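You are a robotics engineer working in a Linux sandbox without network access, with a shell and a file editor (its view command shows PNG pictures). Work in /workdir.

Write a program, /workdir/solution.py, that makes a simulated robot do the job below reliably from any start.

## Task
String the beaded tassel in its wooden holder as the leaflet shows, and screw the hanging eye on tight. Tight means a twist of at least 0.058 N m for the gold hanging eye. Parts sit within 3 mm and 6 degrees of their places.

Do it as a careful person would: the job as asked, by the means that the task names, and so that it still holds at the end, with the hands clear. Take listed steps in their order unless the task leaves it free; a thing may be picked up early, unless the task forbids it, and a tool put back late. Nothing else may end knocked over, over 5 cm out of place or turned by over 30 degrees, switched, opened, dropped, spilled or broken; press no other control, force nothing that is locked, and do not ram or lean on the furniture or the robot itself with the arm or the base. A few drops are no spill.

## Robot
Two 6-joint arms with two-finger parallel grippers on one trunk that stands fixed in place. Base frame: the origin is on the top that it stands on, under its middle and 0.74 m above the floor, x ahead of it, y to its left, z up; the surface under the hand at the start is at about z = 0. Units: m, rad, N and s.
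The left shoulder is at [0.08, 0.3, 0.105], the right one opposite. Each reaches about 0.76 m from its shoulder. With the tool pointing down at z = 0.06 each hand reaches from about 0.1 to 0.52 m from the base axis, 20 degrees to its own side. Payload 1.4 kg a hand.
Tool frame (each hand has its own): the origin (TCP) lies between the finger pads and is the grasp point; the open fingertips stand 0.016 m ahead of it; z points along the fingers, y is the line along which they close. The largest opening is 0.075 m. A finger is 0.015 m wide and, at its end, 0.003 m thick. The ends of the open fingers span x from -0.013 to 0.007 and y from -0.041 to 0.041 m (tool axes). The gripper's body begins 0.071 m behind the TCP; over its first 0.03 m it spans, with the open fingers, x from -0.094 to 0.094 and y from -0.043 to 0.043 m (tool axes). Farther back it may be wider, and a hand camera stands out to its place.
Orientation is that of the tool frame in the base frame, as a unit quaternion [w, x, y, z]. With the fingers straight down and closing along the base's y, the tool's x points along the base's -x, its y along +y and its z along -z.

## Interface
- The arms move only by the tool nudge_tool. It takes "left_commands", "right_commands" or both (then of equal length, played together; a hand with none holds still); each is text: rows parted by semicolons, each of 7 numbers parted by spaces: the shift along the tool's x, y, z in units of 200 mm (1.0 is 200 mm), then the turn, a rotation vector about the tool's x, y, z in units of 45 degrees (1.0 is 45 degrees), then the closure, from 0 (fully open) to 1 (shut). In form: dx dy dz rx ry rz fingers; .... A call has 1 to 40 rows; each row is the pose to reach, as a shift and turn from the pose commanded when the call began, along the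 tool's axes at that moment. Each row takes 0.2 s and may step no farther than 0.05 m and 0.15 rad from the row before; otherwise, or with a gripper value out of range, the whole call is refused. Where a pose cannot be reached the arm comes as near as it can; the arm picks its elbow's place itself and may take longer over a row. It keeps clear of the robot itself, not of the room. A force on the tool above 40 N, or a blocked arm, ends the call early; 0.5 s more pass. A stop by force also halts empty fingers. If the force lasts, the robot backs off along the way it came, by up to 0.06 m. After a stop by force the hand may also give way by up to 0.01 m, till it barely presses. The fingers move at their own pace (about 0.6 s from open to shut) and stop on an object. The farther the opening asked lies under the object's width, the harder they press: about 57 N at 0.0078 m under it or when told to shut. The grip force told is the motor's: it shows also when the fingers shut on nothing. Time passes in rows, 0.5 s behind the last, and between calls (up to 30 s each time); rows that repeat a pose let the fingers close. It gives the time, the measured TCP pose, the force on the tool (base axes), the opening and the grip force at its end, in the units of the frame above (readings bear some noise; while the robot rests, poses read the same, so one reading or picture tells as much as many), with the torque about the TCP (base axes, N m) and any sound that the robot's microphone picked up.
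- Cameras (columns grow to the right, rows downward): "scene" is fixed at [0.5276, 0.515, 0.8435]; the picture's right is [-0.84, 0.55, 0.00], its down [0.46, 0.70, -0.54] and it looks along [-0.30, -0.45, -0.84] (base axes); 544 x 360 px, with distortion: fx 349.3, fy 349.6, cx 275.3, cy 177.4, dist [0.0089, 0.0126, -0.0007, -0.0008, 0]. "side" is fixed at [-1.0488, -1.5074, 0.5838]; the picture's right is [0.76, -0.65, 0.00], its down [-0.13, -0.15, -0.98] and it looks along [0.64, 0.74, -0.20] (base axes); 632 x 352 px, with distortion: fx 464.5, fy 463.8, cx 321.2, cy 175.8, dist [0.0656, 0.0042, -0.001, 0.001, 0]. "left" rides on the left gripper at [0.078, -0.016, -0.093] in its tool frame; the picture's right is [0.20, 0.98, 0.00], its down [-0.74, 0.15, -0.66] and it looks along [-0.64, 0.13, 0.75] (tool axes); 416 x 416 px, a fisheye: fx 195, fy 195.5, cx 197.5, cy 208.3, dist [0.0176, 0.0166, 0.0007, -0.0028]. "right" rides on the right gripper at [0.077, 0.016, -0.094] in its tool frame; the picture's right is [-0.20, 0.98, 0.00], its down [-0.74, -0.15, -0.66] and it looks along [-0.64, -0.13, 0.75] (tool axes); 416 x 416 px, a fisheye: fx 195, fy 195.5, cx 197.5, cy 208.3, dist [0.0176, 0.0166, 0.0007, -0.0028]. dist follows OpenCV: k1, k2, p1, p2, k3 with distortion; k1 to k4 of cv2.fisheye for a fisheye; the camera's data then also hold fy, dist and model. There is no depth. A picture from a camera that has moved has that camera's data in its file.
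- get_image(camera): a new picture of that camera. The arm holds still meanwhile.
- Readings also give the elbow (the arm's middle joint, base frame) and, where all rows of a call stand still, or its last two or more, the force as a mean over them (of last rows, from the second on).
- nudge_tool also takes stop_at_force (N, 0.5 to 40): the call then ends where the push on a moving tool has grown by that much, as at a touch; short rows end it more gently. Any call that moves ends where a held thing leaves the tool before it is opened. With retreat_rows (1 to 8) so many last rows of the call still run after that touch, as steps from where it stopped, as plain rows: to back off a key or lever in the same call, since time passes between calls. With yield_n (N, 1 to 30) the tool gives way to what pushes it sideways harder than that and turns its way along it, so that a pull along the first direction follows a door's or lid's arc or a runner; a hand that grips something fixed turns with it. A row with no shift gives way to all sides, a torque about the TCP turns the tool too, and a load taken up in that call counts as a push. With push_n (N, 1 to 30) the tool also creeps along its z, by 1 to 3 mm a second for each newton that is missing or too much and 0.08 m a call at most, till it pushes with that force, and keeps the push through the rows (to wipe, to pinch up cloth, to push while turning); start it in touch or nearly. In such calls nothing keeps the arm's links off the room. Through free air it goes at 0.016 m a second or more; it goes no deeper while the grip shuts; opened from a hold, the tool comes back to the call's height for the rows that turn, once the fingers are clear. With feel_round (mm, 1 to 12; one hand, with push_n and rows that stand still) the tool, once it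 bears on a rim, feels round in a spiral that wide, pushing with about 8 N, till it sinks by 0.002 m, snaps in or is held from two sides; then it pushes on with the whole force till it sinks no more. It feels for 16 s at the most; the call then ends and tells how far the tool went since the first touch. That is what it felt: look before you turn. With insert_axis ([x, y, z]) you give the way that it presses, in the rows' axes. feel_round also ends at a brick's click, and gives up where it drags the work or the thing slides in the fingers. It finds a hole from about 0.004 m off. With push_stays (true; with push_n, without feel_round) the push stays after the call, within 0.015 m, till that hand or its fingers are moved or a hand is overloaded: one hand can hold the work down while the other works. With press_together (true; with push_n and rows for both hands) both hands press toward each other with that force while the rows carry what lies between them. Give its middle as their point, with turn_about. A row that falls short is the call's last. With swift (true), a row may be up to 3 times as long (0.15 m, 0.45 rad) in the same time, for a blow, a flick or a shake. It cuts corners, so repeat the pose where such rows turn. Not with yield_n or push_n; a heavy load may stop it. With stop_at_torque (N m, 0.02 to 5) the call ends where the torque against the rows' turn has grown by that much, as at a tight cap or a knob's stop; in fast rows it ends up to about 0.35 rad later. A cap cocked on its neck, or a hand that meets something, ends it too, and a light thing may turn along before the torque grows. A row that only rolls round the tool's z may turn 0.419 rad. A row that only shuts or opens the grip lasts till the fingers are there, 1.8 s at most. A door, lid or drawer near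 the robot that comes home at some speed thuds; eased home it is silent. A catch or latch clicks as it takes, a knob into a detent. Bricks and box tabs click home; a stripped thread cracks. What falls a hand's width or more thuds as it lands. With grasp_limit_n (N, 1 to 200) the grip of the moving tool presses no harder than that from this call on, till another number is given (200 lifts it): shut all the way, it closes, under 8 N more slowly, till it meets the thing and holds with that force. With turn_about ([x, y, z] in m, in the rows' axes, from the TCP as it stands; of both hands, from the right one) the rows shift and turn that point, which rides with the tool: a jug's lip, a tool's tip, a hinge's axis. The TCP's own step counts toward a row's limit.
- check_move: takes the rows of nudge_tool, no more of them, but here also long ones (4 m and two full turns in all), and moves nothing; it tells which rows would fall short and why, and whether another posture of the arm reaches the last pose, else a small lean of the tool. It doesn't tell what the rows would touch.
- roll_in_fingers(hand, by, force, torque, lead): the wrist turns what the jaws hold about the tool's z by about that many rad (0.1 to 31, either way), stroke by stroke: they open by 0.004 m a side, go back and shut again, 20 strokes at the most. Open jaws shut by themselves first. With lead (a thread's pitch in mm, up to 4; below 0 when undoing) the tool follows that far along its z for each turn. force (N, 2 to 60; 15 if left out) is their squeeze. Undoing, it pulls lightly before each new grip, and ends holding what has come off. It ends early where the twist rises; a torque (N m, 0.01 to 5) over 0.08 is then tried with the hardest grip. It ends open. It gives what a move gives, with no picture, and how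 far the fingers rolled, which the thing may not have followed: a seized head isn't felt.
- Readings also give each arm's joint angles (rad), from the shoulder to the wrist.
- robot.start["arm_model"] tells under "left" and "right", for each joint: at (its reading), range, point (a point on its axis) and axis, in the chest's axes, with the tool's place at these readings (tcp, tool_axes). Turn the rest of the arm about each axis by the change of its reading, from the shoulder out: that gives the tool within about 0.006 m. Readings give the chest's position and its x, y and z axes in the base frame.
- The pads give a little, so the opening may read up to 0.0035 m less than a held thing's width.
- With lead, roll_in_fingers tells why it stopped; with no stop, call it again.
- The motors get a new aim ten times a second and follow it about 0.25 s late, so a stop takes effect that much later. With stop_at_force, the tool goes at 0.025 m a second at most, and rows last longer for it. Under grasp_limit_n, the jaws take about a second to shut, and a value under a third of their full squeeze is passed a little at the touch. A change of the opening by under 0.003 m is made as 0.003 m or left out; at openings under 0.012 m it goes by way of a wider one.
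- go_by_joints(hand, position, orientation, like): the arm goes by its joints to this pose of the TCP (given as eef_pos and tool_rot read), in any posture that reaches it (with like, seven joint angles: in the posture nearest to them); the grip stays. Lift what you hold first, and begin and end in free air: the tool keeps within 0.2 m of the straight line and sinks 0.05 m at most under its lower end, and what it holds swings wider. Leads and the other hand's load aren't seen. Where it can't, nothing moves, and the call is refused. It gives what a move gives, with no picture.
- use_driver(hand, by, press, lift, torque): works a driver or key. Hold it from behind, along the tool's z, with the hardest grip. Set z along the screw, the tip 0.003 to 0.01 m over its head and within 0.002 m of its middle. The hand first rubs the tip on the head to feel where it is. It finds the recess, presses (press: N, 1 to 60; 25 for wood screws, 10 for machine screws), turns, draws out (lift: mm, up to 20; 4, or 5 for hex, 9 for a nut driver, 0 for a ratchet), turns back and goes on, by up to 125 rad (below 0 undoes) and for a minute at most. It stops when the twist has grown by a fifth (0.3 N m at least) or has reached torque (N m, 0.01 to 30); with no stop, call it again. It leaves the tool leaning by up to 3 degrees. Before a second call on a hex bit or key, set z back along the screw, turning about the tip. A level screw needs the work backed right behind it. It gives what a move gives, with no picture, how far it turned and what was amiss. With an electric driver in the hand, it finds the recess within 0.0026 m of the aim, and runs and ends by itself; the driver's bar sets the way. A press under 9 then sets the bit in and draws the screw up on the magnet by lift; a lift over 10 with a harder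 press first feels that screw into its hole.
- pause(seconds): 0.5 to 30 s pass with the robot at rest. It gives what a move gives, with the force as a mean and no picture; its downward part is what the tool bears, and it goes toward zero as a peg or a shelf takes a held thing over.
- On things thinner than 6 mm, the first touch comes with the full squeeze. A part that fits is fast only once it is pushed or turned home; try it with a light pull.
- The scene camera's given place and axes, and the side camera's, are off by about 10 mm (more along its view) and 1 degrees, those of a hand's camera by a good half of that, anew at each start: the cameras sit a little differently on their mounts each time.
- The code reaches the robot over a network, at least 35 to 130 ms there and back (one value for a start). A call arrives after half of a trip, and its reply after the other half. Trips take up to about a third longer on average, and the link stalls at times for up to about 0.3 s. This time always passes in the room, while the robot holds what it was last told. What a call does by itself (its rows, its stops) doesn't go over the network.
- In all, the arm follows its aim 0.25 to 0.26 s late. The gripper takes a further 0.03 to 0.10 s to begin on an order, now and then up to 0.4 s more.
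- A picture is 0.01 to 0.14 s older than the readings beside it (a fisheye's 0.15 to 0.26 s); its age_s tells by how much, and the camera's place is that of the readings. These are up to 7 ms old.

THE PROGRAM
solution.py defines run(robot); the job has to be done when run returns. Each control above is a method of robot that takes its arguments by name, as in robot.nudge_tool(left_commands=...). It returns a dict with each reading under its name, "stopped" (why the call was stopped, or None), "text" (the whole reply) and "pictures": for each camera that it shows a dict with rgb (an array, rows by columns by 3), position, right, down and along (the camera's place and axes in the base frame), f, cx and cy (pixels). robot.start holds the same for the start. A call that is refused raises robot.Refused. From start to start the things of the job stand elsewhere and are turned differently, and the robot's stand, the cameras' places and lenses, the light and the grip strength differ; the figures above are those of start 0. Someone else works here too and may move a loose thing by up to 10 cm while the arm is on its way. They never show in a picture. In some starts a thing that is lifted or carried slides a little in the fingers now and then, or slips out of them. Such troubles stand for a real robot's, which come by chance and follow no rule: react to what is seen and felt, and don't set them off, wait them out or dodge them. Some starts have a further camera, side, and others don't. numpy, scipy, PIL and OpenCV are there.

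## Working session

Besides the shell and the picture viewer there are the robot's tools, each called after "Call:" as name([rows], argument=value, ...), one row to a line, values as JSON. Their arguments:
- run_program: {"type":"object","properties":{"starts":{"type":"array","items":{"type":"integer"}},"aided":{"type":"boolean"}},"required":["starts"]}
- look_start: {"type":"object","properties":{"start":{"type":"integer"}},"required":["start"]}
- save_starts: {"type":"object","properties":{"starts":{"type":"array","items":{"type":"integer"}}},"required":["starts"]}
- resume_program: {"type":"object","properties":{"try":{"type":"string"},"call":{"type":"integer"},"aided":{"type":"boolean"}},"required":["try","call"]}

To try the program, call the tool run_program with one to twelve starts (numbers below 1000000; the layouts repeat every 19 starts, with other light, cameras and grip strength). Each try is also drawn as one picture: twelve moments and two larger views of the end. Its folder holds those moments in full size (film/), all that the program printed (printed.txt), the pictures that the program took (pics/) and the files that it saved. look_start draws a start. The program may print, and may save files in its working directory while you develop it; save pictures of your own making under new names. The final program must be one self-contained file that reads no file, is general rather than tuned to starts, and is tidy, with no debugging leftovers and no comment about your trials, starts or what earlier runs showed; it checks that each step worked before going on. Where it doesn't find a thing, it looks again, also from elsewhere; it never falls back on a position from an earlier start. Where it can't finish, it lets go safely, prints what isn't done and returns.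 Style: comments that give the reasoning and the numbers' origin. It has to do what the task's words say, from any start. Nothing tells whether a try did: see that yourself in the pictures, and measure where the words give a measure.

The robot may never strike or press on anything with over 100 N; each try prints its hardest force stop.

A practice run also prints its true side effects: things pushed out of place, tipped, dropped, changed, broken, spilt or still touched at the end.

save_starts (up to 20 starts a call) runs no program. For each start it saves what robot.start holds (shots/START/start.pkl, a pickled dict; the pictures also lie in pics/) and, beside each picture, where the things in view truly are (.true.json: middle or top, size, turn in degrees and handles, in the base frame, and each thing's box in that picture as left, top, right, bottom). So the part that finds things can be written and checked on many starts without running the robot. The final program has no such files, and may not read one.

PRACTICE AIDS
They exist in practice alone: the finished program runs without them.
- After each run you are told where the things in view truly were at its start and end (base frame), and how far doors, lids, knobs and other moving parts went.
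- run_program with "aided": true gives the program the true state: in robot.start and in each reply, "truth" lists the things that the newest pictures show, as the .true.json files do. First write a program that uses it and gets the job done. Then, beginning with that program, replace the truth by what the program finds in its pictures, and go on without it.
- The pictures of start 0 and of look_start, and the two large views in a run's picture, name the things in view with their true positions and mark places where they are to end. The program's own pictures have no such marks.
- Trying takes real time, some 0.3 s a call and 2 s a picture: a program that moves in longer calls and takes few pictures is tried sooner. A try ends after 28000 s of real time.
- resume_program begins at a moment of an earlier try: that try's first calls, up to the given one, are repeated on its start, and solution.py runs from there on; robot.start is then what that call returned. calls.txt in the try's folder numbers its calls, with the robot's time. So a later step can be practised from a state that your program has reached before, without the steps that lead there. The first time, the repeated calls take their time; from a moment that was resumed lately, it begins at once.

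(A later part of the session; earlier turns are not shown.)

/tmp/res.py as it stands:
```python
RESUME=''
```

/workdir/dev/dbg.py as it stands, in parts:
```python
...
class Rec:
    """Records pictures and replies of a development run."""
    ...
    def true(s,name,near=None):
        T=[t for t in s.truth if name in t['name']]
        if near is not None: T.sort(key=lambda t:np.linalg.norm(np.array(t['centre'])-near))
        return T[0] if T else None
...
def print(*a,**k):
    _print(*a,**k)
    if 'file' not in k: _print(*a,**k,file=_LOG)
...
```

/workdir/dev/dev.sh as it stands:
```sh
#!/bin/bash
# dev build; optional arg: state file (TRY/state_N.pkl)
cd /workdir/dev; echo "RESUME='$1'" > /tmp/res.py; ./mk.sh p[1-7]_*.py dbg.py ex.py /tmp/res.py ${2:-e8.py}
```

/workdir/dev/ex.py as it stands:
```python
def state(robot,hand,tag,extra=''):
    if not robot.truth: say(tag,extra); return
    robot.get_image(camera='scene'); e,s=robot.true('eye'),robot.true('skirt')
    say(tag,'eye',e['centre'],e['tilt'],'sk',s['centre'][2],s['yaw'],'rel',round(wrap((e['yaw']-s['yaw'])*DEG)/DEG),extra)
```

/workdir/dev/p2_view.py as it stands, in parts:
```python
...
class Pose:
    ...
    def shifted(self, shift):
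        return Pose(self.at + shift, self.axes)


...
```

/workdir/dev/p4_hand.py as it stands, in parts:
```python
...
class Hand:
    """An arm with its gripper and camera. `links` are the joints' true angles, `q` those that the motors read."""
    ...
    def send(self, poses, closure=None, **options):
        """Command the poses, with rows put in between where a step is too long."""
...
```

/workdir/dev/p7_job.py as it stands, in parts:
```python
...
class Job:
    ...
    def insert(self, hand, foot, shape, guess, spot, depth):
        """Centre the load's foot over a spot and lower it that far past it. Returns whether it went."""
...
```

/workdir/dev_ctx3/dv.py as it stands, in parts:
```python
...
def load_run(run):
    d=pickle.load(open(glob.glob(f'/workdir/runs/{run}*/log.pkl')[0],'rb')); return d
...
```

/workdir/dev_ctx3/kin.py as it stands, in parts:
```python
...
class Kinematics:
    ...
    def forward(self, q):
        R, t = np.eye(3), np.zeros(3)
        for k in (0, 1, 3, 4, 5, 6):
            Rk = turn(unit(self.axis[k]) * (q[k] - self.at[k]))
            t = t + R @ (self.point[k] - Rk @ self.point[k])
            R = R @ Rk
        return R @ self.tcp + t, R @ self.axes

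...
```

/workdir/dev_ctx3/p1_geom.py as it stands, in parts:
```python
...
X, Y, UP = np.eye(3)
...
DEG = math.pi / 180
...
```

View /workdir/runs/030_start3/film.png

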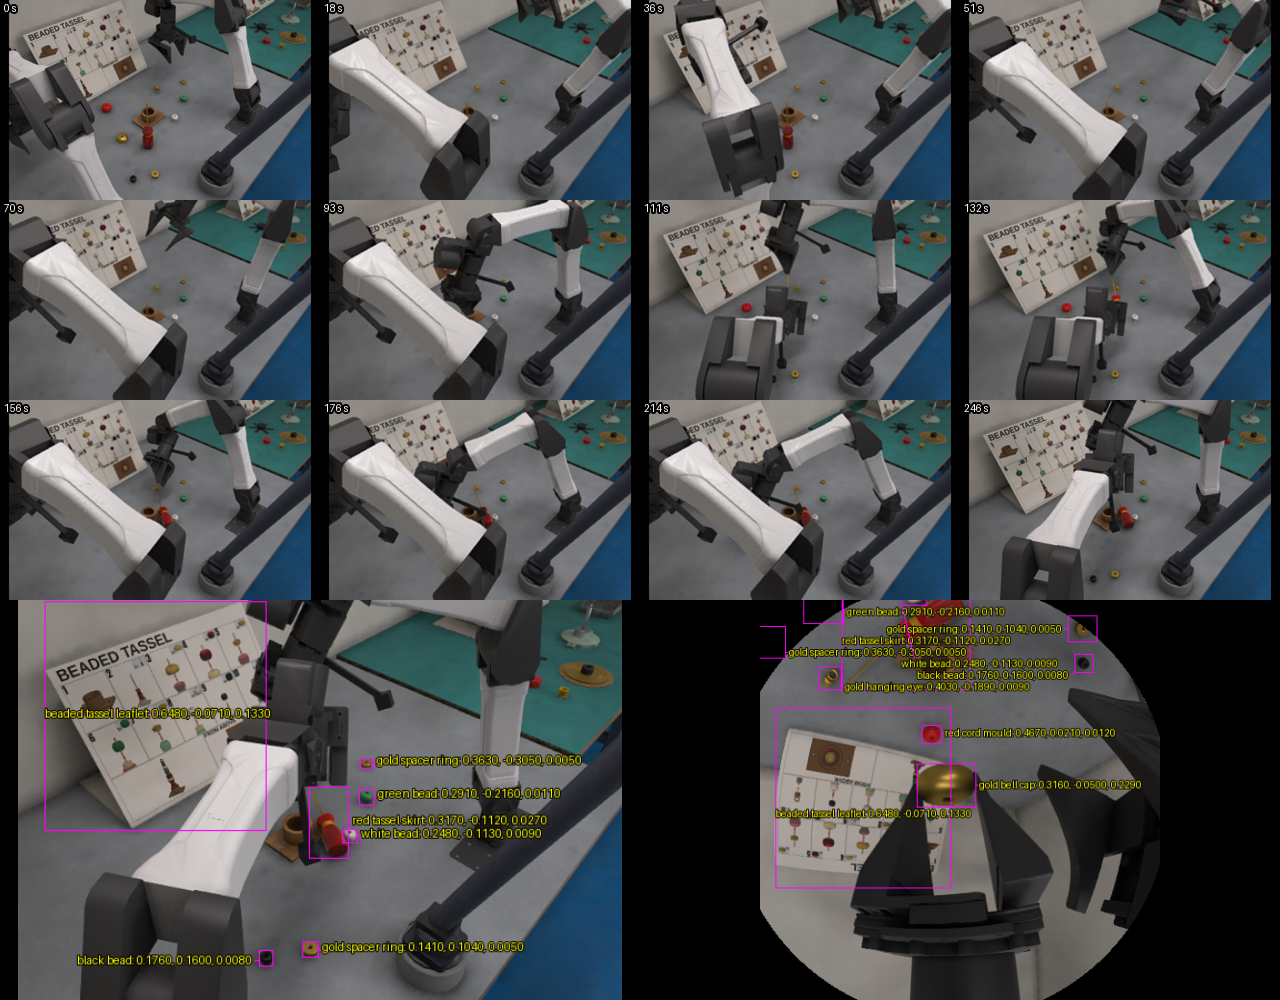

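```bash
cd /workdir/runs; sed -n '10,42p' 030_start3/log.txt | cut -c1-190; grep -n "^ *33[6-9]\|^ *34[0-2]" 030_start1/calls.txt | cut -c1-260
```

```text
  gold hanging eye  n=8 w=2.5 [ 400.89 -189.27] [ 6.59 -4.07]
  red cord mould    n=1 w=0.4 [263.08 105.2 ] [-203.92   84.2 ]
  black bead        n=5 w=1.5 [178.94 160.38] [2.94 0.38]
  wooden holder     n=1 w=0.2 [ 601.08 -163.39] 
CHECKPOINT 30 t=76
red tassel skirt right cost 0.06 heading 60 lean 20
  seen-map [ 1.69 -2.12  0.  ] miss [-0.45 -0.59  0.91] [1.8 1.4 0.6] gap 3.2
  watcher -60 55 0.09 across 1.00
    [44] r load 0.33/0.62 [ 33.45   6.66 113.97] fixed 0.89/0.80 [320.67 -55.98  39.12] d [ 18.82 -29.89 -14.88]
    fingers 0.00/0.00 [0. 0. 0.]    [45] l load 0.32/0.65 [ 33.41   4.02 109.97] fixed 0.78/1.00 [321.69 -56.75  37.25] d [ 18.81 -26.22 -20.28]
   way [ 16.89 -20.28 -16.48] slid [ 0. -0. -0.] TRUE [0.3, -0.025, 0.126] tilt 9 yaw -87.0
    [51] r load 0.54/0.64 [ 31.18   9.7  111.07] fixed 0.89/0.80 [319.14 -53.46  39.13] d [ 13.87 -28.41 -20.61]
    fingers 1.00/0.86 [ 1.59  0.86 -0.15]    [52] l load 0.50/0.84 [ 40.91   6.07 120.23] fixed 0.85/0.92 [321.84 -57.26  37.83] d [ 21.38 -28.    -8.87]
   way [ 14.03 -27.13 -23.22] slid [-5.62 13.56 -6.01] TRUE [0.317, -0.047, 0.123] tilt 28 yaw -106.0
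    [58] r load 0.27/0.63 [ 35.24   6.7  113.29] fixed 1.00/0.73 [317.51 -50.91  40.38] d [ 17.88 -10.17  -9.9 ]
    fingers 0.79/1.00 [ 0.74  0.18 -0.41]    [59] l load 0.57/0.86 [ 39.17  -1.22 120.45] fixed 0.94/0.84 [321.8  -57.89  37.84] d [ 24.82 -13.61  -0.09]
   way [17.38 -4.12  0.61] slid [-0.14 -3.26  3.98] TRUE [0.326, -0.077, 0.106] tilt 50 yaw -115.0
    [65] r load 0.54/0.64 [ 39.79   3.38 108.18] fixed 0.95/0.71 [317.59 -49.22  41.25] d [  9.73  -1.36 -24.89]
    fingers 0.69/1.00 [ 0.47 -0.34 -2.56]    [66] l load 0.53/0.88 [ 47.01  -5.44 116.25] fixed 0.95/0.94 [323.36 -59.2   37.32] d [ 23.51  -9.66 -14.15]
   way [  9.7   -3.24 -23.28] slid [ 5.45  4.65 -2.33] TRUE [0.343, -0.092, 0.103] tilt 60 yaw -131.0
    [72] r load 0.47/0.64 [ 44.12  -2.5  108.9 ] fixed 0.80/0.72 [317.17 -48.94  41.56] d [ 6.84  7.56 -0.89]
    fingers 0.69/1.00 [-0.64 -0.87 -2.42]    [73] l load 0.14/0.84 [ 39.98   0.75 110.06] fixed 0.89/0.87 [323.03 -58.53  37.89] d [ 5.86 -6.49 -2.15]
   way [-3.61  1.74  0.46] slid [ 0. -0. -0.] TRUE [0.341, -0.108, 0.083] tilt 68 yaw -129.0
    [79] r load 0.47/0.65 [ 44.2   -3.35 110.93] fixed 0.75/0.72 [315.62 -49.68  45.64] d [8.31 4.37 1.72]
    fingers 0.54/1.00 [-2.12 -2.36 -4.02]    [80] l load 0.15/0.84 [ 38.69   1.1  109.86] fixed 0.89/0.88 [322.75 -59.55  37.41] d [ 8.14 -8.16 -5.19]
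   way [-2.93  2.97 -2.26] slid [ 0. -0. -0.] TRUE [0.34, -0.108, 0.085] tilt 67 yaw -128.0
    [85] r load 0.55/0.69 [ 47.    -2.86 117.02] fixed 0.89/0.70 [316.74 -47.91  39.89] d [18.51 -2.55 12.05]
    fingers 0.83/1.00 [-0.28 -0.71 -2.97]    [86] l load 0.16/0.96 [ 31.55   5.51 119.26] fixed 0.87/0.82 [321.66 -57.99  37.61] d [  7.22 -20.99  10.92]
   way [18.07 -2.38 11.68] slid [12.01 -3.71  2.39] TRUE [0.332, -0.104, 0.075] tilt 69 yaw -128.0
   inserted [ 2.96 -0.11 -2.25] [-0.3 -0.3  1.3] [18.07 -2.38 11.68]
   inspect [90] l red_tassel_skirt 0.06/0.70 last 0.06/0.70 neg 0.00/1.00 [-3.18 -2.38  0.01] [0.12 0.09] TRUE [0.317, -0.112, 0.027] tilt 85 yaw -117.0
   inspect [91] r red_tassel_skirt 0.08/1.00 last 0.09/1.00 neg 0.02/1.00 [-14.48  -0.54  -0.06] [-0.18  0.19] TRUE [0.317, -0.112, 0.027] tilt 85 yaw -117.0
CHECKPOINT 91 t=150
336:336 505.0 s get_image
337:337 505.2 s get_image
338:338 507.1 s nudge_tool
339:339 508.0 s go_by_joints
340:340 508.1 s check_move
341:341 511.3 s nudge_tool
342:342 511.4 s check_move
```

```bash
cd /workdir/dev; cat > /tmp/t.py <<'EOF'
import sys; sys.path.insert(0,'/workdir/dev')
from dv import *
for run,lo,hi in(('030_start2',36,44),('030_start3',35,44),('030_start1',35,44),('030_start3',97,103)):
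    d=load_run(run); rb=types.SimpleNamespace(start=d['start']); print(run)
    for e in d['drives']:
        if lo<=e['n']<=hi:
            h=Hand(rb,e['hand']); P,A=h.arm.forward(np.vstack([e['l0'],e['path']]))
            if e['load']:
                up=A[0].T@UP
                print(' ',e['n'],e['hand'],e['load'],len(P),'z',(P[:,2]*1e3).round()[::2],'tilt',(np.arccos(np.clip((A@up)[:,2],-1,1))/DEG).round()[::2])
    print('  ',[(m['n'],round(m[e['hand']+'_finger_gap']*1e3,1),m[e['hand']+'_finger_force']) for m in d['moves'] if lo<=m['n']<=hi and 0])
    print('  ',[(m['n'],round(m['right_finger_gap']*1e3,1),m['right_finger_force'],round(m['left_finger_gap']*1e3,1),m['left_finger_force']) for m in d['moves'] if lo<=m['n']<=hi])
EOF
python3 /tmp/t.py; sed -n '43,50p' ../runs/030_start3/log.txt | cut -c1-190; sed -n 13,22p ../runs/030_start1/log.txt | cut -c1-190
```

```text
030_start2
  38 right red tassel skirt 7 z [161. 181. 201. 221.] tilt [0. 0. 0. 0.]
  40 right red tassel skirt 12 z [221. 224. 230. 231. 224. 216.] tilt [0. 0. 0. 0. 0. 0.]
   []
   [(36, 30.4, 0.0, 74.9, 0.0), (37, 30.4, 0.1, 74.9, 0.1), (38, 3.3, 10.8, 74.9, 0.0), (39, 3.6, 12.3, 74.9, 0.2), (41, 3.3, 10.8, 74.9, 0.0), (42, 3.3, 10.2, 74.9, 0.0), (44, 3.3, 10.6, 74.9, 0.0)]
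030_start3
  37 right red tassel skirt 7 z [158. 178. 198. 218.] tilt [0. 0. 0. 0.]
  39 right red tassel skirt 7 z [216. 216. 214. 213.] tilt [0. 0. 0. 0.]
   []
   [(35, 30.2, 0.0, 75.1, 0.1), (36, 30.2, 0.0, 75.1, 0.1), (37, 3.2, 10.3, 75.1, 0.1), (38, 3.5, 10.0, 75.1, 0.0), (40, 4.9, 18.6, 75.1, 0.1), (41, 4.9, 18.0, 75.1, 0.0), (43, 4.9, 18.3, 75.1, 0.0)]
030_start1
  38 left red tassel skirt 7 z [163. 183. 203. 223.] tilt [0. 0. 0. 0.]
  40 left red tassel skirt 8 z [222. 223. 221. 217.] tilt [0. 0. 0. 0.]
   []
   [(35, 75.1, 0.1, 29.5, 0.1), (36, 75.1, 0.1, 29.5, 0.0), (37, 75.1, 0.1, 29.5, 0.1), (38, 75.1, 0.1, 3.1, 17.4), (39, 75.1, 0.0, 3.1, 17.3), (41, 75.1, 0.1, 3.1, 17.6), (42, 75.1, 0.0, 3.1, 17.9), (44, 75.1, 0.1, 3.1, 17.4)]
030_start3
   []
   [(98, 56.4, 0.0, 75.1, 0.0), (99, 56.4, 0.0, 75.1, 0.0), (100, 56.4, 0.1, 75.1, 0.2), (101, 36.5, 13.3, 75.1, 0.2), (102, 25.1, 0.0, 75.1, 0.0), (103, 13.0, 0.0, 75.1, 0.1)]
gold bell cap right cost 0.20 heading 50 lean 25
  seen-map [-1.28 -0.18  0.  ] miss [-1.49 -1.15 -0.9 ] [1.8 1.5 0.1] gap 36.5
   [102] STOP stopped in row 5 (right hand): the held thing left the tool; the commanded pose is now the measured one
SETBACK [103] the gold bell cap slipped out of the right hand
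gold bell cap right cost 0.19 heading 60 lean 25
  seen-map [-0.15 -0.55  0.  ] miss [-1.22 -1.58 -1.47] [ 0.6  1.1 -0.2] gap 37.8
  watcher -60 55 0.09 across 1.00
    [137] r load 0.90/0.82 [ 0.3   0.29 13.18] fixed 0.07/1.00 [319.85 -62.3  206.18] d [  4.42 -11.6   -9.54]
red tassel skirt left cost 0.06 heading -40 lean 20
  seen-map [2.43 0.13 0.  ] miss [-0.87  0.61  0.15] [ 0.  -1.8  1.2] gap 3.0999999999999996
  watcher 60 55 0.09 across 0.99
    [45] l load 0.87/0.65 [ 38.86  -0.11 115.35] fixed 1.00/0.86 [313.62 149.75  37.79] d [  0.64  -0.3  -14.7 ]
    fingers 0.00/0.00 [0. 0. 0.]    [46] r load 1.00/0.72 [ 37.47  -0.85 117.74] fixed 0.79/1.00 [316.02 151.33  32.06] d [  1.21   2.39 -18.67]
   way [  0.39   0.76 -18.19] slid [ 0.76 -0.02  1.58] TRUE [0.317, 0.15, 0.154] tilt 0 yaw 87.0
    [52] l load 0.85/0.65 [ 38.8   -0.05 115.42] fixed 1.00/0.85 [314.18 149.29  38.62] d [-0.18 -0.97 -3.57]
    fingers 0.00/0.00 [0. 0. 0.]    [53] r load 0.97/0.75 [ 38.23   0.05 117.72] fixed 0.79/1.00 [316.27 151.46  32.49] d [ 0.65  1.41 -7.76]
   way [-0.1  -0.15 -7.34] slid [0.75 0.06 1.4 ] TRUE [0.317, 0.151, 0.143] tilt 0 yaw 87.0
    [55] l load 0.80/0.66 [ 37.     0.02 116.18] fixed 1.00/0.86 [314.14 149.73  37.76] d [-3.37  0.74 14.36]
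```

```bash
cd /workdir/dev; cat > e9.py <<'EOF'
def run(robot):
    robot=Rec(robot); h=Hand(robot,'right'); h.other=Hand(robot,'left'); h.closure=1.0
    def show(tag):
        robot.get_image(camera='scene'); t=robot.true('skirt'); print(tag,'t %.1f tcp z %.1f'%(robot.last['time'],h.reading.at[2]*1e3),t['centre'],t['tilt'],robot.last['right_finger_gap'],robot.last['right_finger_force'])
    show('start')
    for k in range(3):
        h.send([h.aim.shifted(0.01*j*UP) for j in (1,2,3)]); show('lift')
    for k in range(4):
        h.send([h.aim.shifted(0.01*j*Y*(-1)**k) for j in (1,2,3,4,5)]); show('side')
    for k in range(3):
        robot.pause(seconds=3); show('pause')
EOF
./dev.sh "" e9.py && echo ok; sed -n 36,41p ../runs/030_start2/calls.txt
```

```text
ok
36 90.3 s nudge_tool
37 91.3 s nudge_tool
38 93.9 s nudge_tool
39 96.0 s nudge_tool
40 96.1 s check_move
41 99.1 s nudge_tool
```

```bash
cd /workdir; tail -12 solution.py; ls runs | tail -4
```

```text
RESUME=''
def run(robot):
    robot=Rec(robot); h=Hand(robot,'right'); h.other=Hand(robot,'left'); h.closure=1.0
    def show(tag):
        robot.get_image(camera='scene'); t=robot.true('skirt'); print(tag,'t %.1f tcp z %.1f'%(robot.last['time'],h.reading.at[2]*1e3),t['centre'],t['tilt'],robot.last['right_finger_gap'],robot.last['right_finger_force'])
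    show('start')
    for k in range(3):
        h.send([h.aim.shifted(0.01*j*UP) for j in (1,2,3)]); show('lift')
    for k in range(4):
        h.send([h.aim.shifted(0.01*j*Y*(-1)**k) for j in (1,2,3,4,5)]); show('side')
    for k in range(3):
        robot.pause(seconds=3); show('pause')
029_start3
030_start1
030_start2
030_start3
```

Call:
resume_program(try="030_start2", call=38, aided=true)

```text
start 2: the program ran to its end; ended at 116 s after 21 calls; force stops 0; side effects: tassel skirt is still touched; picture: runs/031_start2/film.png
truly, at the start (base frame, m): red tassel skirt middle [0.184, -0.166, 0.099], turned -102.0 degrees; gold bell cap middle [0.36, 0.017, 0.008], turned -75.0 degrees; red cord mould middle [0.355, -0.077, 0.012], turned -47.0 degrees; gold spacer ring middle [0.167, -0.007, 0.005], turned -70.0 degrees; green bead middle [0.196, 0.201, 0.011], turned 154.0 degrees; gold spacer ring middle [0.335, 0.122, 0.005], turned 23.0 degrees; white bead middle [0.342, -0.143, 0.009], turned 173.0 degrees; black bead middle [0.419, 0.229, 0.008], turned 168.0 degrees; gold hanging eye middle [0.165, -0.075, 0.009], turned 6.0 degrees; beaded tassel leaflet middle [0.528, -0.027, 0.133], turned -93.0 degrees
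truly, at the end (base frame, m): red tassel skirt middle [0.189, -0.159, 0.165], turned -95.0 degrees; gold bell cap middle [0.36, 0.017, 0.008], turned -75.0 degrees; red cord mould middle [0.355, -0.077, 0.012], turned -47.0 degrees; gold spacer ring middle [0.167, -0.007, 0.005], turned -70.0 degrees; green bead middle [0.196, 0.201, 0.011], turned 154.0 degrees; gold spacer ring middle [0.335, 0.122, 0.005], turned 23.0 degrees; white bead middle [0.342, -0.143, 0.009], turned 173.0 degrees; black bead middle [0.419, 0.229, 0.008], turned 168.0 degrees; gold hanging eye middle [0.165, -0.075, 0.009], turned 6.0 degrees; beaded tassel leaflet middle [0.528, -0.027, 0.133], turned -93.0 degrees
start t 93.9 tcp z 167.1 [0.185, -0.166, 0.099] 0 0.0033 9.8
lift t 95.2 tcp z 192.1 [0.188, -0.163, 0.099] 0 0.004 0.1
lift t 96.5 tcp z 221.5 [0.187, -0.164, 0.128] 0 0.0033 11.9
lift t 97.9 tcp z 252.6 [0.187, -0.164, 0.159] 0 0.0033 12.1
side t 99.6 tcp z 250.9 [0.18, -0.123, 0.158] 2 0.0033 11.7
side t 101.3 tcp z 257.8 [0.19, -0.158, 0.165] 0 0.0033 11.9
side t 103.0 tcp z 250.9 [0.18, -0.123, 0.158] 2 0.0033 12.1
side t 104.7 tcp z 258.6 [0.189, -0.158, 0.165] 1 0.0033 12.1
pause t 108.4 tcp z 258.6 [0.189, -0.158, 0.165] 0 0.0033 11.9
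pause t 112.1 tcp z 258.6 [0.189, -0.158, 0.165] 0 0.0033 11.4
pause t 115.8 tcp z 258.6 [0.189, -0.159, 0.165] 0 0.0033 12.2
```

```bash
cd /workdir/dev; cat > e9.py <<'EOF'
def run(robot):
    robot=Rec(robot); h=Hand(robot,'right'); h.other=Hand(robot,'left'); h.closure=1.0
    def show(tag):
        robot.get_image(camera='scene'); t=robot.true('skirt'); print(tag,'t %.1f tcp z %.1f'%(robot.last['time'],h.reading.at[2]*1e3),t['centre'],t['tilt'],robot.last['right_finger_gap'],robot.last['right_finger_force'])
    show('start'); z0=h.aim
    for k in range(4):
        h.send([h.aim]); show('still')
    for k in range(7):
        h.send([h.aim.shifted(0.01*UP)]); show('lift')
    h.send([z0.shifted(0.035*UP)]*3); show('down')
    h.send([z0]*3); show('down')
    h.send([z0]*4,0.6); show('open')
    h.send([z0]*4,1.0,grasp_limit_n=200); show('hard')
    for k in range(4):
        h.send([h.aim.shifted(0.015*UP)]); show('lift')
EOF
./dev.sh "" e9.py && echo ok
```

```text
ok
```

Call:
resume_program(try="030_start2", call=38, aided=true)

```text
start 2: the program ran to its end; ended at 114 s after 39 calls; force stops 0; side effects: tassel skirt is still touched; picture: runs/032_start2/film.png
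truly, at the start (base frame, m): red tassel skirt middle [0.184, -0.166, 0.099], turned -102.0 degrees; gold bell cap middle [0.36, 0.017, 0.008], turned -75.0 degrees; red cord mould middle [0.355, -0.077, 0.012], turned -47.0 degrees; gold spacer ring middle [0.167, -0.007, 0.005], turned -70.0 degrees; green bead middle [0.196, 0.201, 0.011], turned 154.0 degrees; gold spacer ring middle [0.335, 0.122, 0.005], turned 23.0 degrees; white bead middle [0.342, -0.143, 0.009], turned 173.0 degrees; black bead middle [0.419, 0.229, 0.008], turned 168.0 degrees; gold hanging eye middle [0.165, -0.075, 0.009], turned 6.0 degrees; beaded tassel leaflet middle [0.528, -0.027, 0.133], turned -93.0 degrees
truly, at the end (base frame, m): red tassel skirt middle [0.185, -0.166, 0.153], turned -101.0 degrees; gold bell cap middle [0.36, 0.017, 0.008], turned -75.0 degrees; red cord mould middle [0.355, -0.077, 0.012], turned -47.0 degrees; gold spacer ring middle [0.167, -0.007, 0.005], turned -70.0 degrees; green bead middle [0.196, 0.201, 0.011], turned 154.0 degrees; gold spacer ring middle [0.335, 0.122, 0.005], turned 23.0 degrees; white bead middle [0.342, -0.143, 0.009], turned 173.0 degrees; black bead middle [0.419, 0.229, 0.008], turned 168.0 degrees; gold hanging eye middle [0.165, -0.075, 0.009], turned 6.0 degrees; beaded tassel leaflet middle [0.528, -0.027, 0.133], turned -93.0 degrees
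start t 93.9 tcp z 167.1 [0.185, -0.166, 0.099] 0 0.0033 9.8
still t 94.9 tcp z 167.1 [0.185, -0.166, 0.099] 0 0.0033 10.6
still t 95.8 tcp z 167.1 [0.185, -0.166, 0.099] 0 0.0033 10.4
still t 96.7 tcp z 167.1 [0.185, -0.166, 0.099] 0 0.0033 10.6
still t 97.6 tcp z 167.1 [0.185, -0.166, 0.099] 0 0.0033 10.5
lift t 98.6 tcp z 169.2 [0.185, -0.166, 0.101] 0 0.0033 10.5
lift t 99.5 tcp z 180.9 [0.186, -0.165, 0.113] 1 0.0033 10.7
lift t 100.5 tcp z 191.4 [0.186, -0.165, 0.123] 1 0.0033 10.1
lift t 101.4 tcp z 201.3 [0.186, -0.165, 0.133] 1 0.0033 10.6
lift t 102.3 tcp z 211.5 [0.186, -0.165, 0.143] 1 0.0033 10.2
lift t 103.2 tcp z 221.5 [0.186, -0.165, 0.153] 1 0.0033 10.5
lift t 104.1 tcp z 232.4 [0.186, -0.165, 0.164] 1 0.0033 10.7
down t 105.4 tcp z 201.4 [0.184, -0.167, 0.134] 1 0.0033 10.2
down t 106.7 tcp z 167.7 [0.185, -0.166, 0.1] 1 0.0033 10.4
open t 108.5 tcp z 168.1 [0.184, -0.167, 0.099] 0 0.0304 0.1
hard t 110.2 tcp z 168.0 [0.184, -0.167, 0.099] 0 0.0023 58.8
lift t 111.0 tcp z 176.3 [0.185, -0.167, 0.107] 1 0.0023 58.3
lift t 112.0 tcp z 193.1 [0.186, -0.166, 0.123] 1 0.0023 59.1
lift t 112.8 tcp z 207.3 [0.185, -0.166, 0.138] 1 0.0023 58.7
lift t 113.8 tcp z 222.4 [0.186, -0.166, 0.153] 1 0.0023 58.8
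```

```bash
cd /workdir/dev; cat > e9.py <<'EOF'
def run(robot):
    robot=Rec(robot); h=Hand(robot,'right'); h.other=Hand(robot,'left'); h.closure=0.6
    def z():
        robot.get_image(camera='scene'); t=robot.true('skirt'); return '%.0f/%d (%.1f %.0f)'%((t['centre'][2]-h.reading.at[2])*1e3+68,t['tilt'],robot.last['right_finger_gap']*1e3,robot.last['right_finger_force'])
    z0=h.aim
    for f in (15,15,15,200,200,200,30,30,15,15,200,200):
        h.send([z0]*3,1.0,grasp_limit_n=f); s=[z()]
        h.send([z0.shifted(0.01*j*UP) for j in (1,2,3,4,5,6,6)]); s.append(z())
        h.send([z0.shifted(0.06*UP+0.01*j*Y) for j in (1,2,3,2,1,0,0)]); s.append(z())
        dz=robot.true('skirt')['centre'][2]-0.099
        h.send([z0.shifted((0.06-dz*j/6)*UP) for j in (1,2,3,4,5,6,6)]); s.append(z())
        h.send([h.aim]*3,0.6); h.send([z0]*2)
        print(f,*s,sep='   ')
EOF
./dev.sh "" e9.py && echo ok
```

```text
ok
```

Call:
resume_program(try="030_start2", call=37, aided=true)

```text
start 2: the program ran to its end; ended at 226 s after 120 calls; force stops 0; side effects: none; picture: runs/033_start2/film.png
truly, at the start (base frame, m): red tassel skirt middle [0.184, -0.166, 0.099], turned -102.0 degrees; gold bell cap middle [0.36, 0.017, 0.008], turned -75.0 degrees; red cord mould middle [0.355, -0.077, 0.012], turned -47.0 degrees; gold spacer ring middle [0.167, -0.007, 0.005], turned -70.0 degrees; green bead middle [0.196, 0.201, 0.011], turned 154.0 degrees; gold spacer ring middle [0.335, 0.122, 0.005], turned 23.0 degrees; white bead middle [0.342, -0.143, 0.009], turned 173.0 degrees; black bead middle [0.419, 0.229, 0.008], turned 168.0 degrees; gold hanging eye middle [0.165, -0.075, 0.009], turned 6.0 degrees; beaded tassel leaflet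 middle [0.528, -0.027, 0.133], turned -93.0 degrees
truly, at the end (base frame, m): red tassel skirt middle [0.17, -0.181, 0.099], turned -97.0 degrees; gold bell cap middle [0.36, 0.017, 0.008], turned -75.0 degrees; red cord mould middle [0.355, -0.077, 0.012], turned -47.0 degrees; gold spacer ring middle [0.167, -0.007, 0.005], turned -70.0 degrees; green bead middle [0.196, 0.201, 0.011], turned 154.0 degrees; gold spacer ring middle [0.335, 0.122, 0.005], turned 23.0 degrees; white bead middle [0.342, -0.143, 0.009], turned 173.0 degrees; black bead middle [0.419, 0.229, 0.008], turned 168.0 degrees; gold hanging eye middle [0.165, -0.075, 0.009], turned 6.0 degrees; beaded tassel leaflet middle [0.528, -0.027, 0.133], turned -93.0 degrees
15   -0/0 (3.3 10)   -32/2 (3.3 11)   -32/1 (3.3 12)   -31/3 (3.3 12)
15   0/1 (1.3 18)   0/1 (1.3 18)   -0/2 (1.3 17)   1/1 (1.3 18)
15   1/1 (0.0 50)   1/1 (0.0 49)   -1/1 (0.0 50)   1/1 (0.0 50)
200   1/0 (0.0 45)   -56/0 (0.0 45)   -63/0 (0.0 46)   -62/0 (0.0 46)
200   -0/0 (0.0 46)   -55/0 (0.0 46)   -63/0 (0.0 45)   -62/0 (0.0 45)
200   -0/0 (0.0 46)   -55/0 (0.0 46)   -62/0 (0.0 46)   -62/0 (0.0 46)
30   1/0 (0.0 31)   -55/0 (0.0 30)   -62/0 (0.0 31)   -62/0 (0.0 31)
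30   -1/0 (0.0 34)   -55/0 (0.0 34)   -62/0 (0.0 34)   -62/0 (0.0 34)
15   0/0 (0.0 0)   -55/0 (0.0 0)   -63/0 (0.0 0)   -63/0 (0.0 0)
15   -1/0 (0.0 0)   -55/0 (0.0 0)   -62/0 (0.0 0)   -62/0 (0.0 0)
200   -1/0 (0.0 46)   -56/0 (0.0 46)   -62/0 (0.0 45)   -62/0 (0.0 45)
200   -0/0 (0.0 45)   -55/0 (0.0 45)   -62/0 (0.0 46)   -61/0 (0.0 46)
```

```bash
cd /workdir/dev
cat > /tmp/t.py <<'EOF'
import sys; sys.path.insert(0,'/workdir/dev')
from dv import *
d=load_run('030_start1'); rb=types.SimpleNamespace(start=d['start']); h=Hand(rb,'right')
for m in d['moves']:
    if 325<=m['n']<=346: print(m['n'],m['name'][:5],np.array(m['right_eef_pos'])*1e3,np.array(m['right_joint angles'])[[0,1,3,4,5,6]],m['right_force'],m.get('stopped'))
for e in d['drives']:
    if 328<=e['n']<=340: print(e['n'],e['hand'],len(e['path']),h.arm.forward(e['aim'])[0]*1e3,e['aim'],(e['extra']*1e3).round()[1:].tolist())
print(h.arm.range.T, h.arm.crank)
EOF
python3 /tmp/t.py
```

```text
326 nudge [304.3 148.5 240.6] [ 1.07  0.04  1.98 -0.33  1.57 -0.01] [1.5, 3.0, 0.7] None
329 nudge [306.4 144.6 231.5] [ 1.06  0.04  2.01 -0.34  1.56 -0.02] [0.9, 1.9, 1.0] None
330 nudge [306.3 144.6 230.8] [ 1.06  0.04  2.01 -0.35  1.56 -0.02] [-0.7, -0.8, 0.0] None
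331 nudge [305.9 144.9 230.9] [ 1.07  0.04  2.01 -0.35  1.56 -0.02] [-0.4, -0.6, 0.0] None
332 nudge [305.9 145.7 232.8] [ 1.07  0.04  2.01 -0.36  1.56 -0.02] [0.3, 0.8, 0.4] None
335 nudge [305.9 146.3 223. ] [ 1.07  0.06  2.05 -0.42  1.56 -0.02] [0.9, -0.5, 1.9] None
338 nudge [305.4 145.  225.3] [ 1.06  0.05  2.02 -0.34  1.56 -0.02] [0.7, 0.8, -3.3] None
339 go_by [304.8 144.7 224.1] [ 1.07  0.05  2.02 -0.34  1.56 -0.02] [0.1, 0.4, -1.3] None
341 nudge [304.8 144.7 224. ] [ 1.07  0.05  2.02 -0.34  1.56 -0.02] [0.1, 1.0, -0.3] None
343 nudge [301.7 147.8 230.1] [ 1.08  0.05  1.98 -0.3   1.58 -0.01] [0.1, -1.2, -3.2] None
344 go_by [301.9 147.2 227.7] [ 1.08  0.05  1.99 -0.29  1.58 -0.01] [0.2, 0.1, -1.0] None
346 nudge [305.2 143.5 233.5] [ 0.99  0.05  1.98 -0.3   1.33 -0.06] [-0.5, -2.9, -2.1] None
328 right 3 [307.51 140.8  242.23] [ 1.05  0.02  2.03 -0.38  1.55 -0.03] [[-0.0, 5.0, -5.0, 1.0, -1.0, -5.0], [-0.0, -0.0, 2.0, -1.0, 5.0, 7.0]]
329 right 1 [307.95 146.18 241.72] [ 1.06  0.04  2.01 -0.37  1.56 -0.03] [[-0.0, 5.0, -3.0, 1.0, -1.0, -5.0], [-0.0, -0.0, 2.0, -5.0, 4.0, 7.0]]
330 right 1 [308.02 146.2  241.39] [ 1.06  0.04  2.01 -0.38  1.56 -0.03] [[-0.0, 5.0, -3.0, 1.0, -1.0, -5.0], [-0.0, -0.0, 2.0, -6.0, 4.0, 6.0]]
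331 right 1 [307.57 146.68 241.99] [ 1.07  0.04  2.01 -0.38  1.56 -0.03] [[-0.0, 5.0, -3.0, 1.0, -1.0, -5.0], [-0.0, -0.0, 2.0, -9.0, 4.0, 5.0]]
334 right 7 [306.77 147.28 207.95] [ 1.07  0.08  2.07 -0.44  1.56 -0.02] [[-0.0, 5.0, -3.0, 1.0, -1.0, -5.0], [-0.0, -0.0, 2.0, -7.0, 4.0, 5.0]]
340 left 11 [ 305.57 -347.14  300.72] [-0.2  -0.33  1.46  1.32  1.56  0.02] [[-2.0, 8.0, -5.0, -1.0, 0.0, -3.0], [3.0, 3.0, -3.0, -3.0, 4.0, 0.0]]
[[-2.58 -1.54  0.03 -1.54  0.03 -2.06]
 [ 3.02  2.06  3.05  1.54  3.11  2.06]] 0.24019002146424562
```

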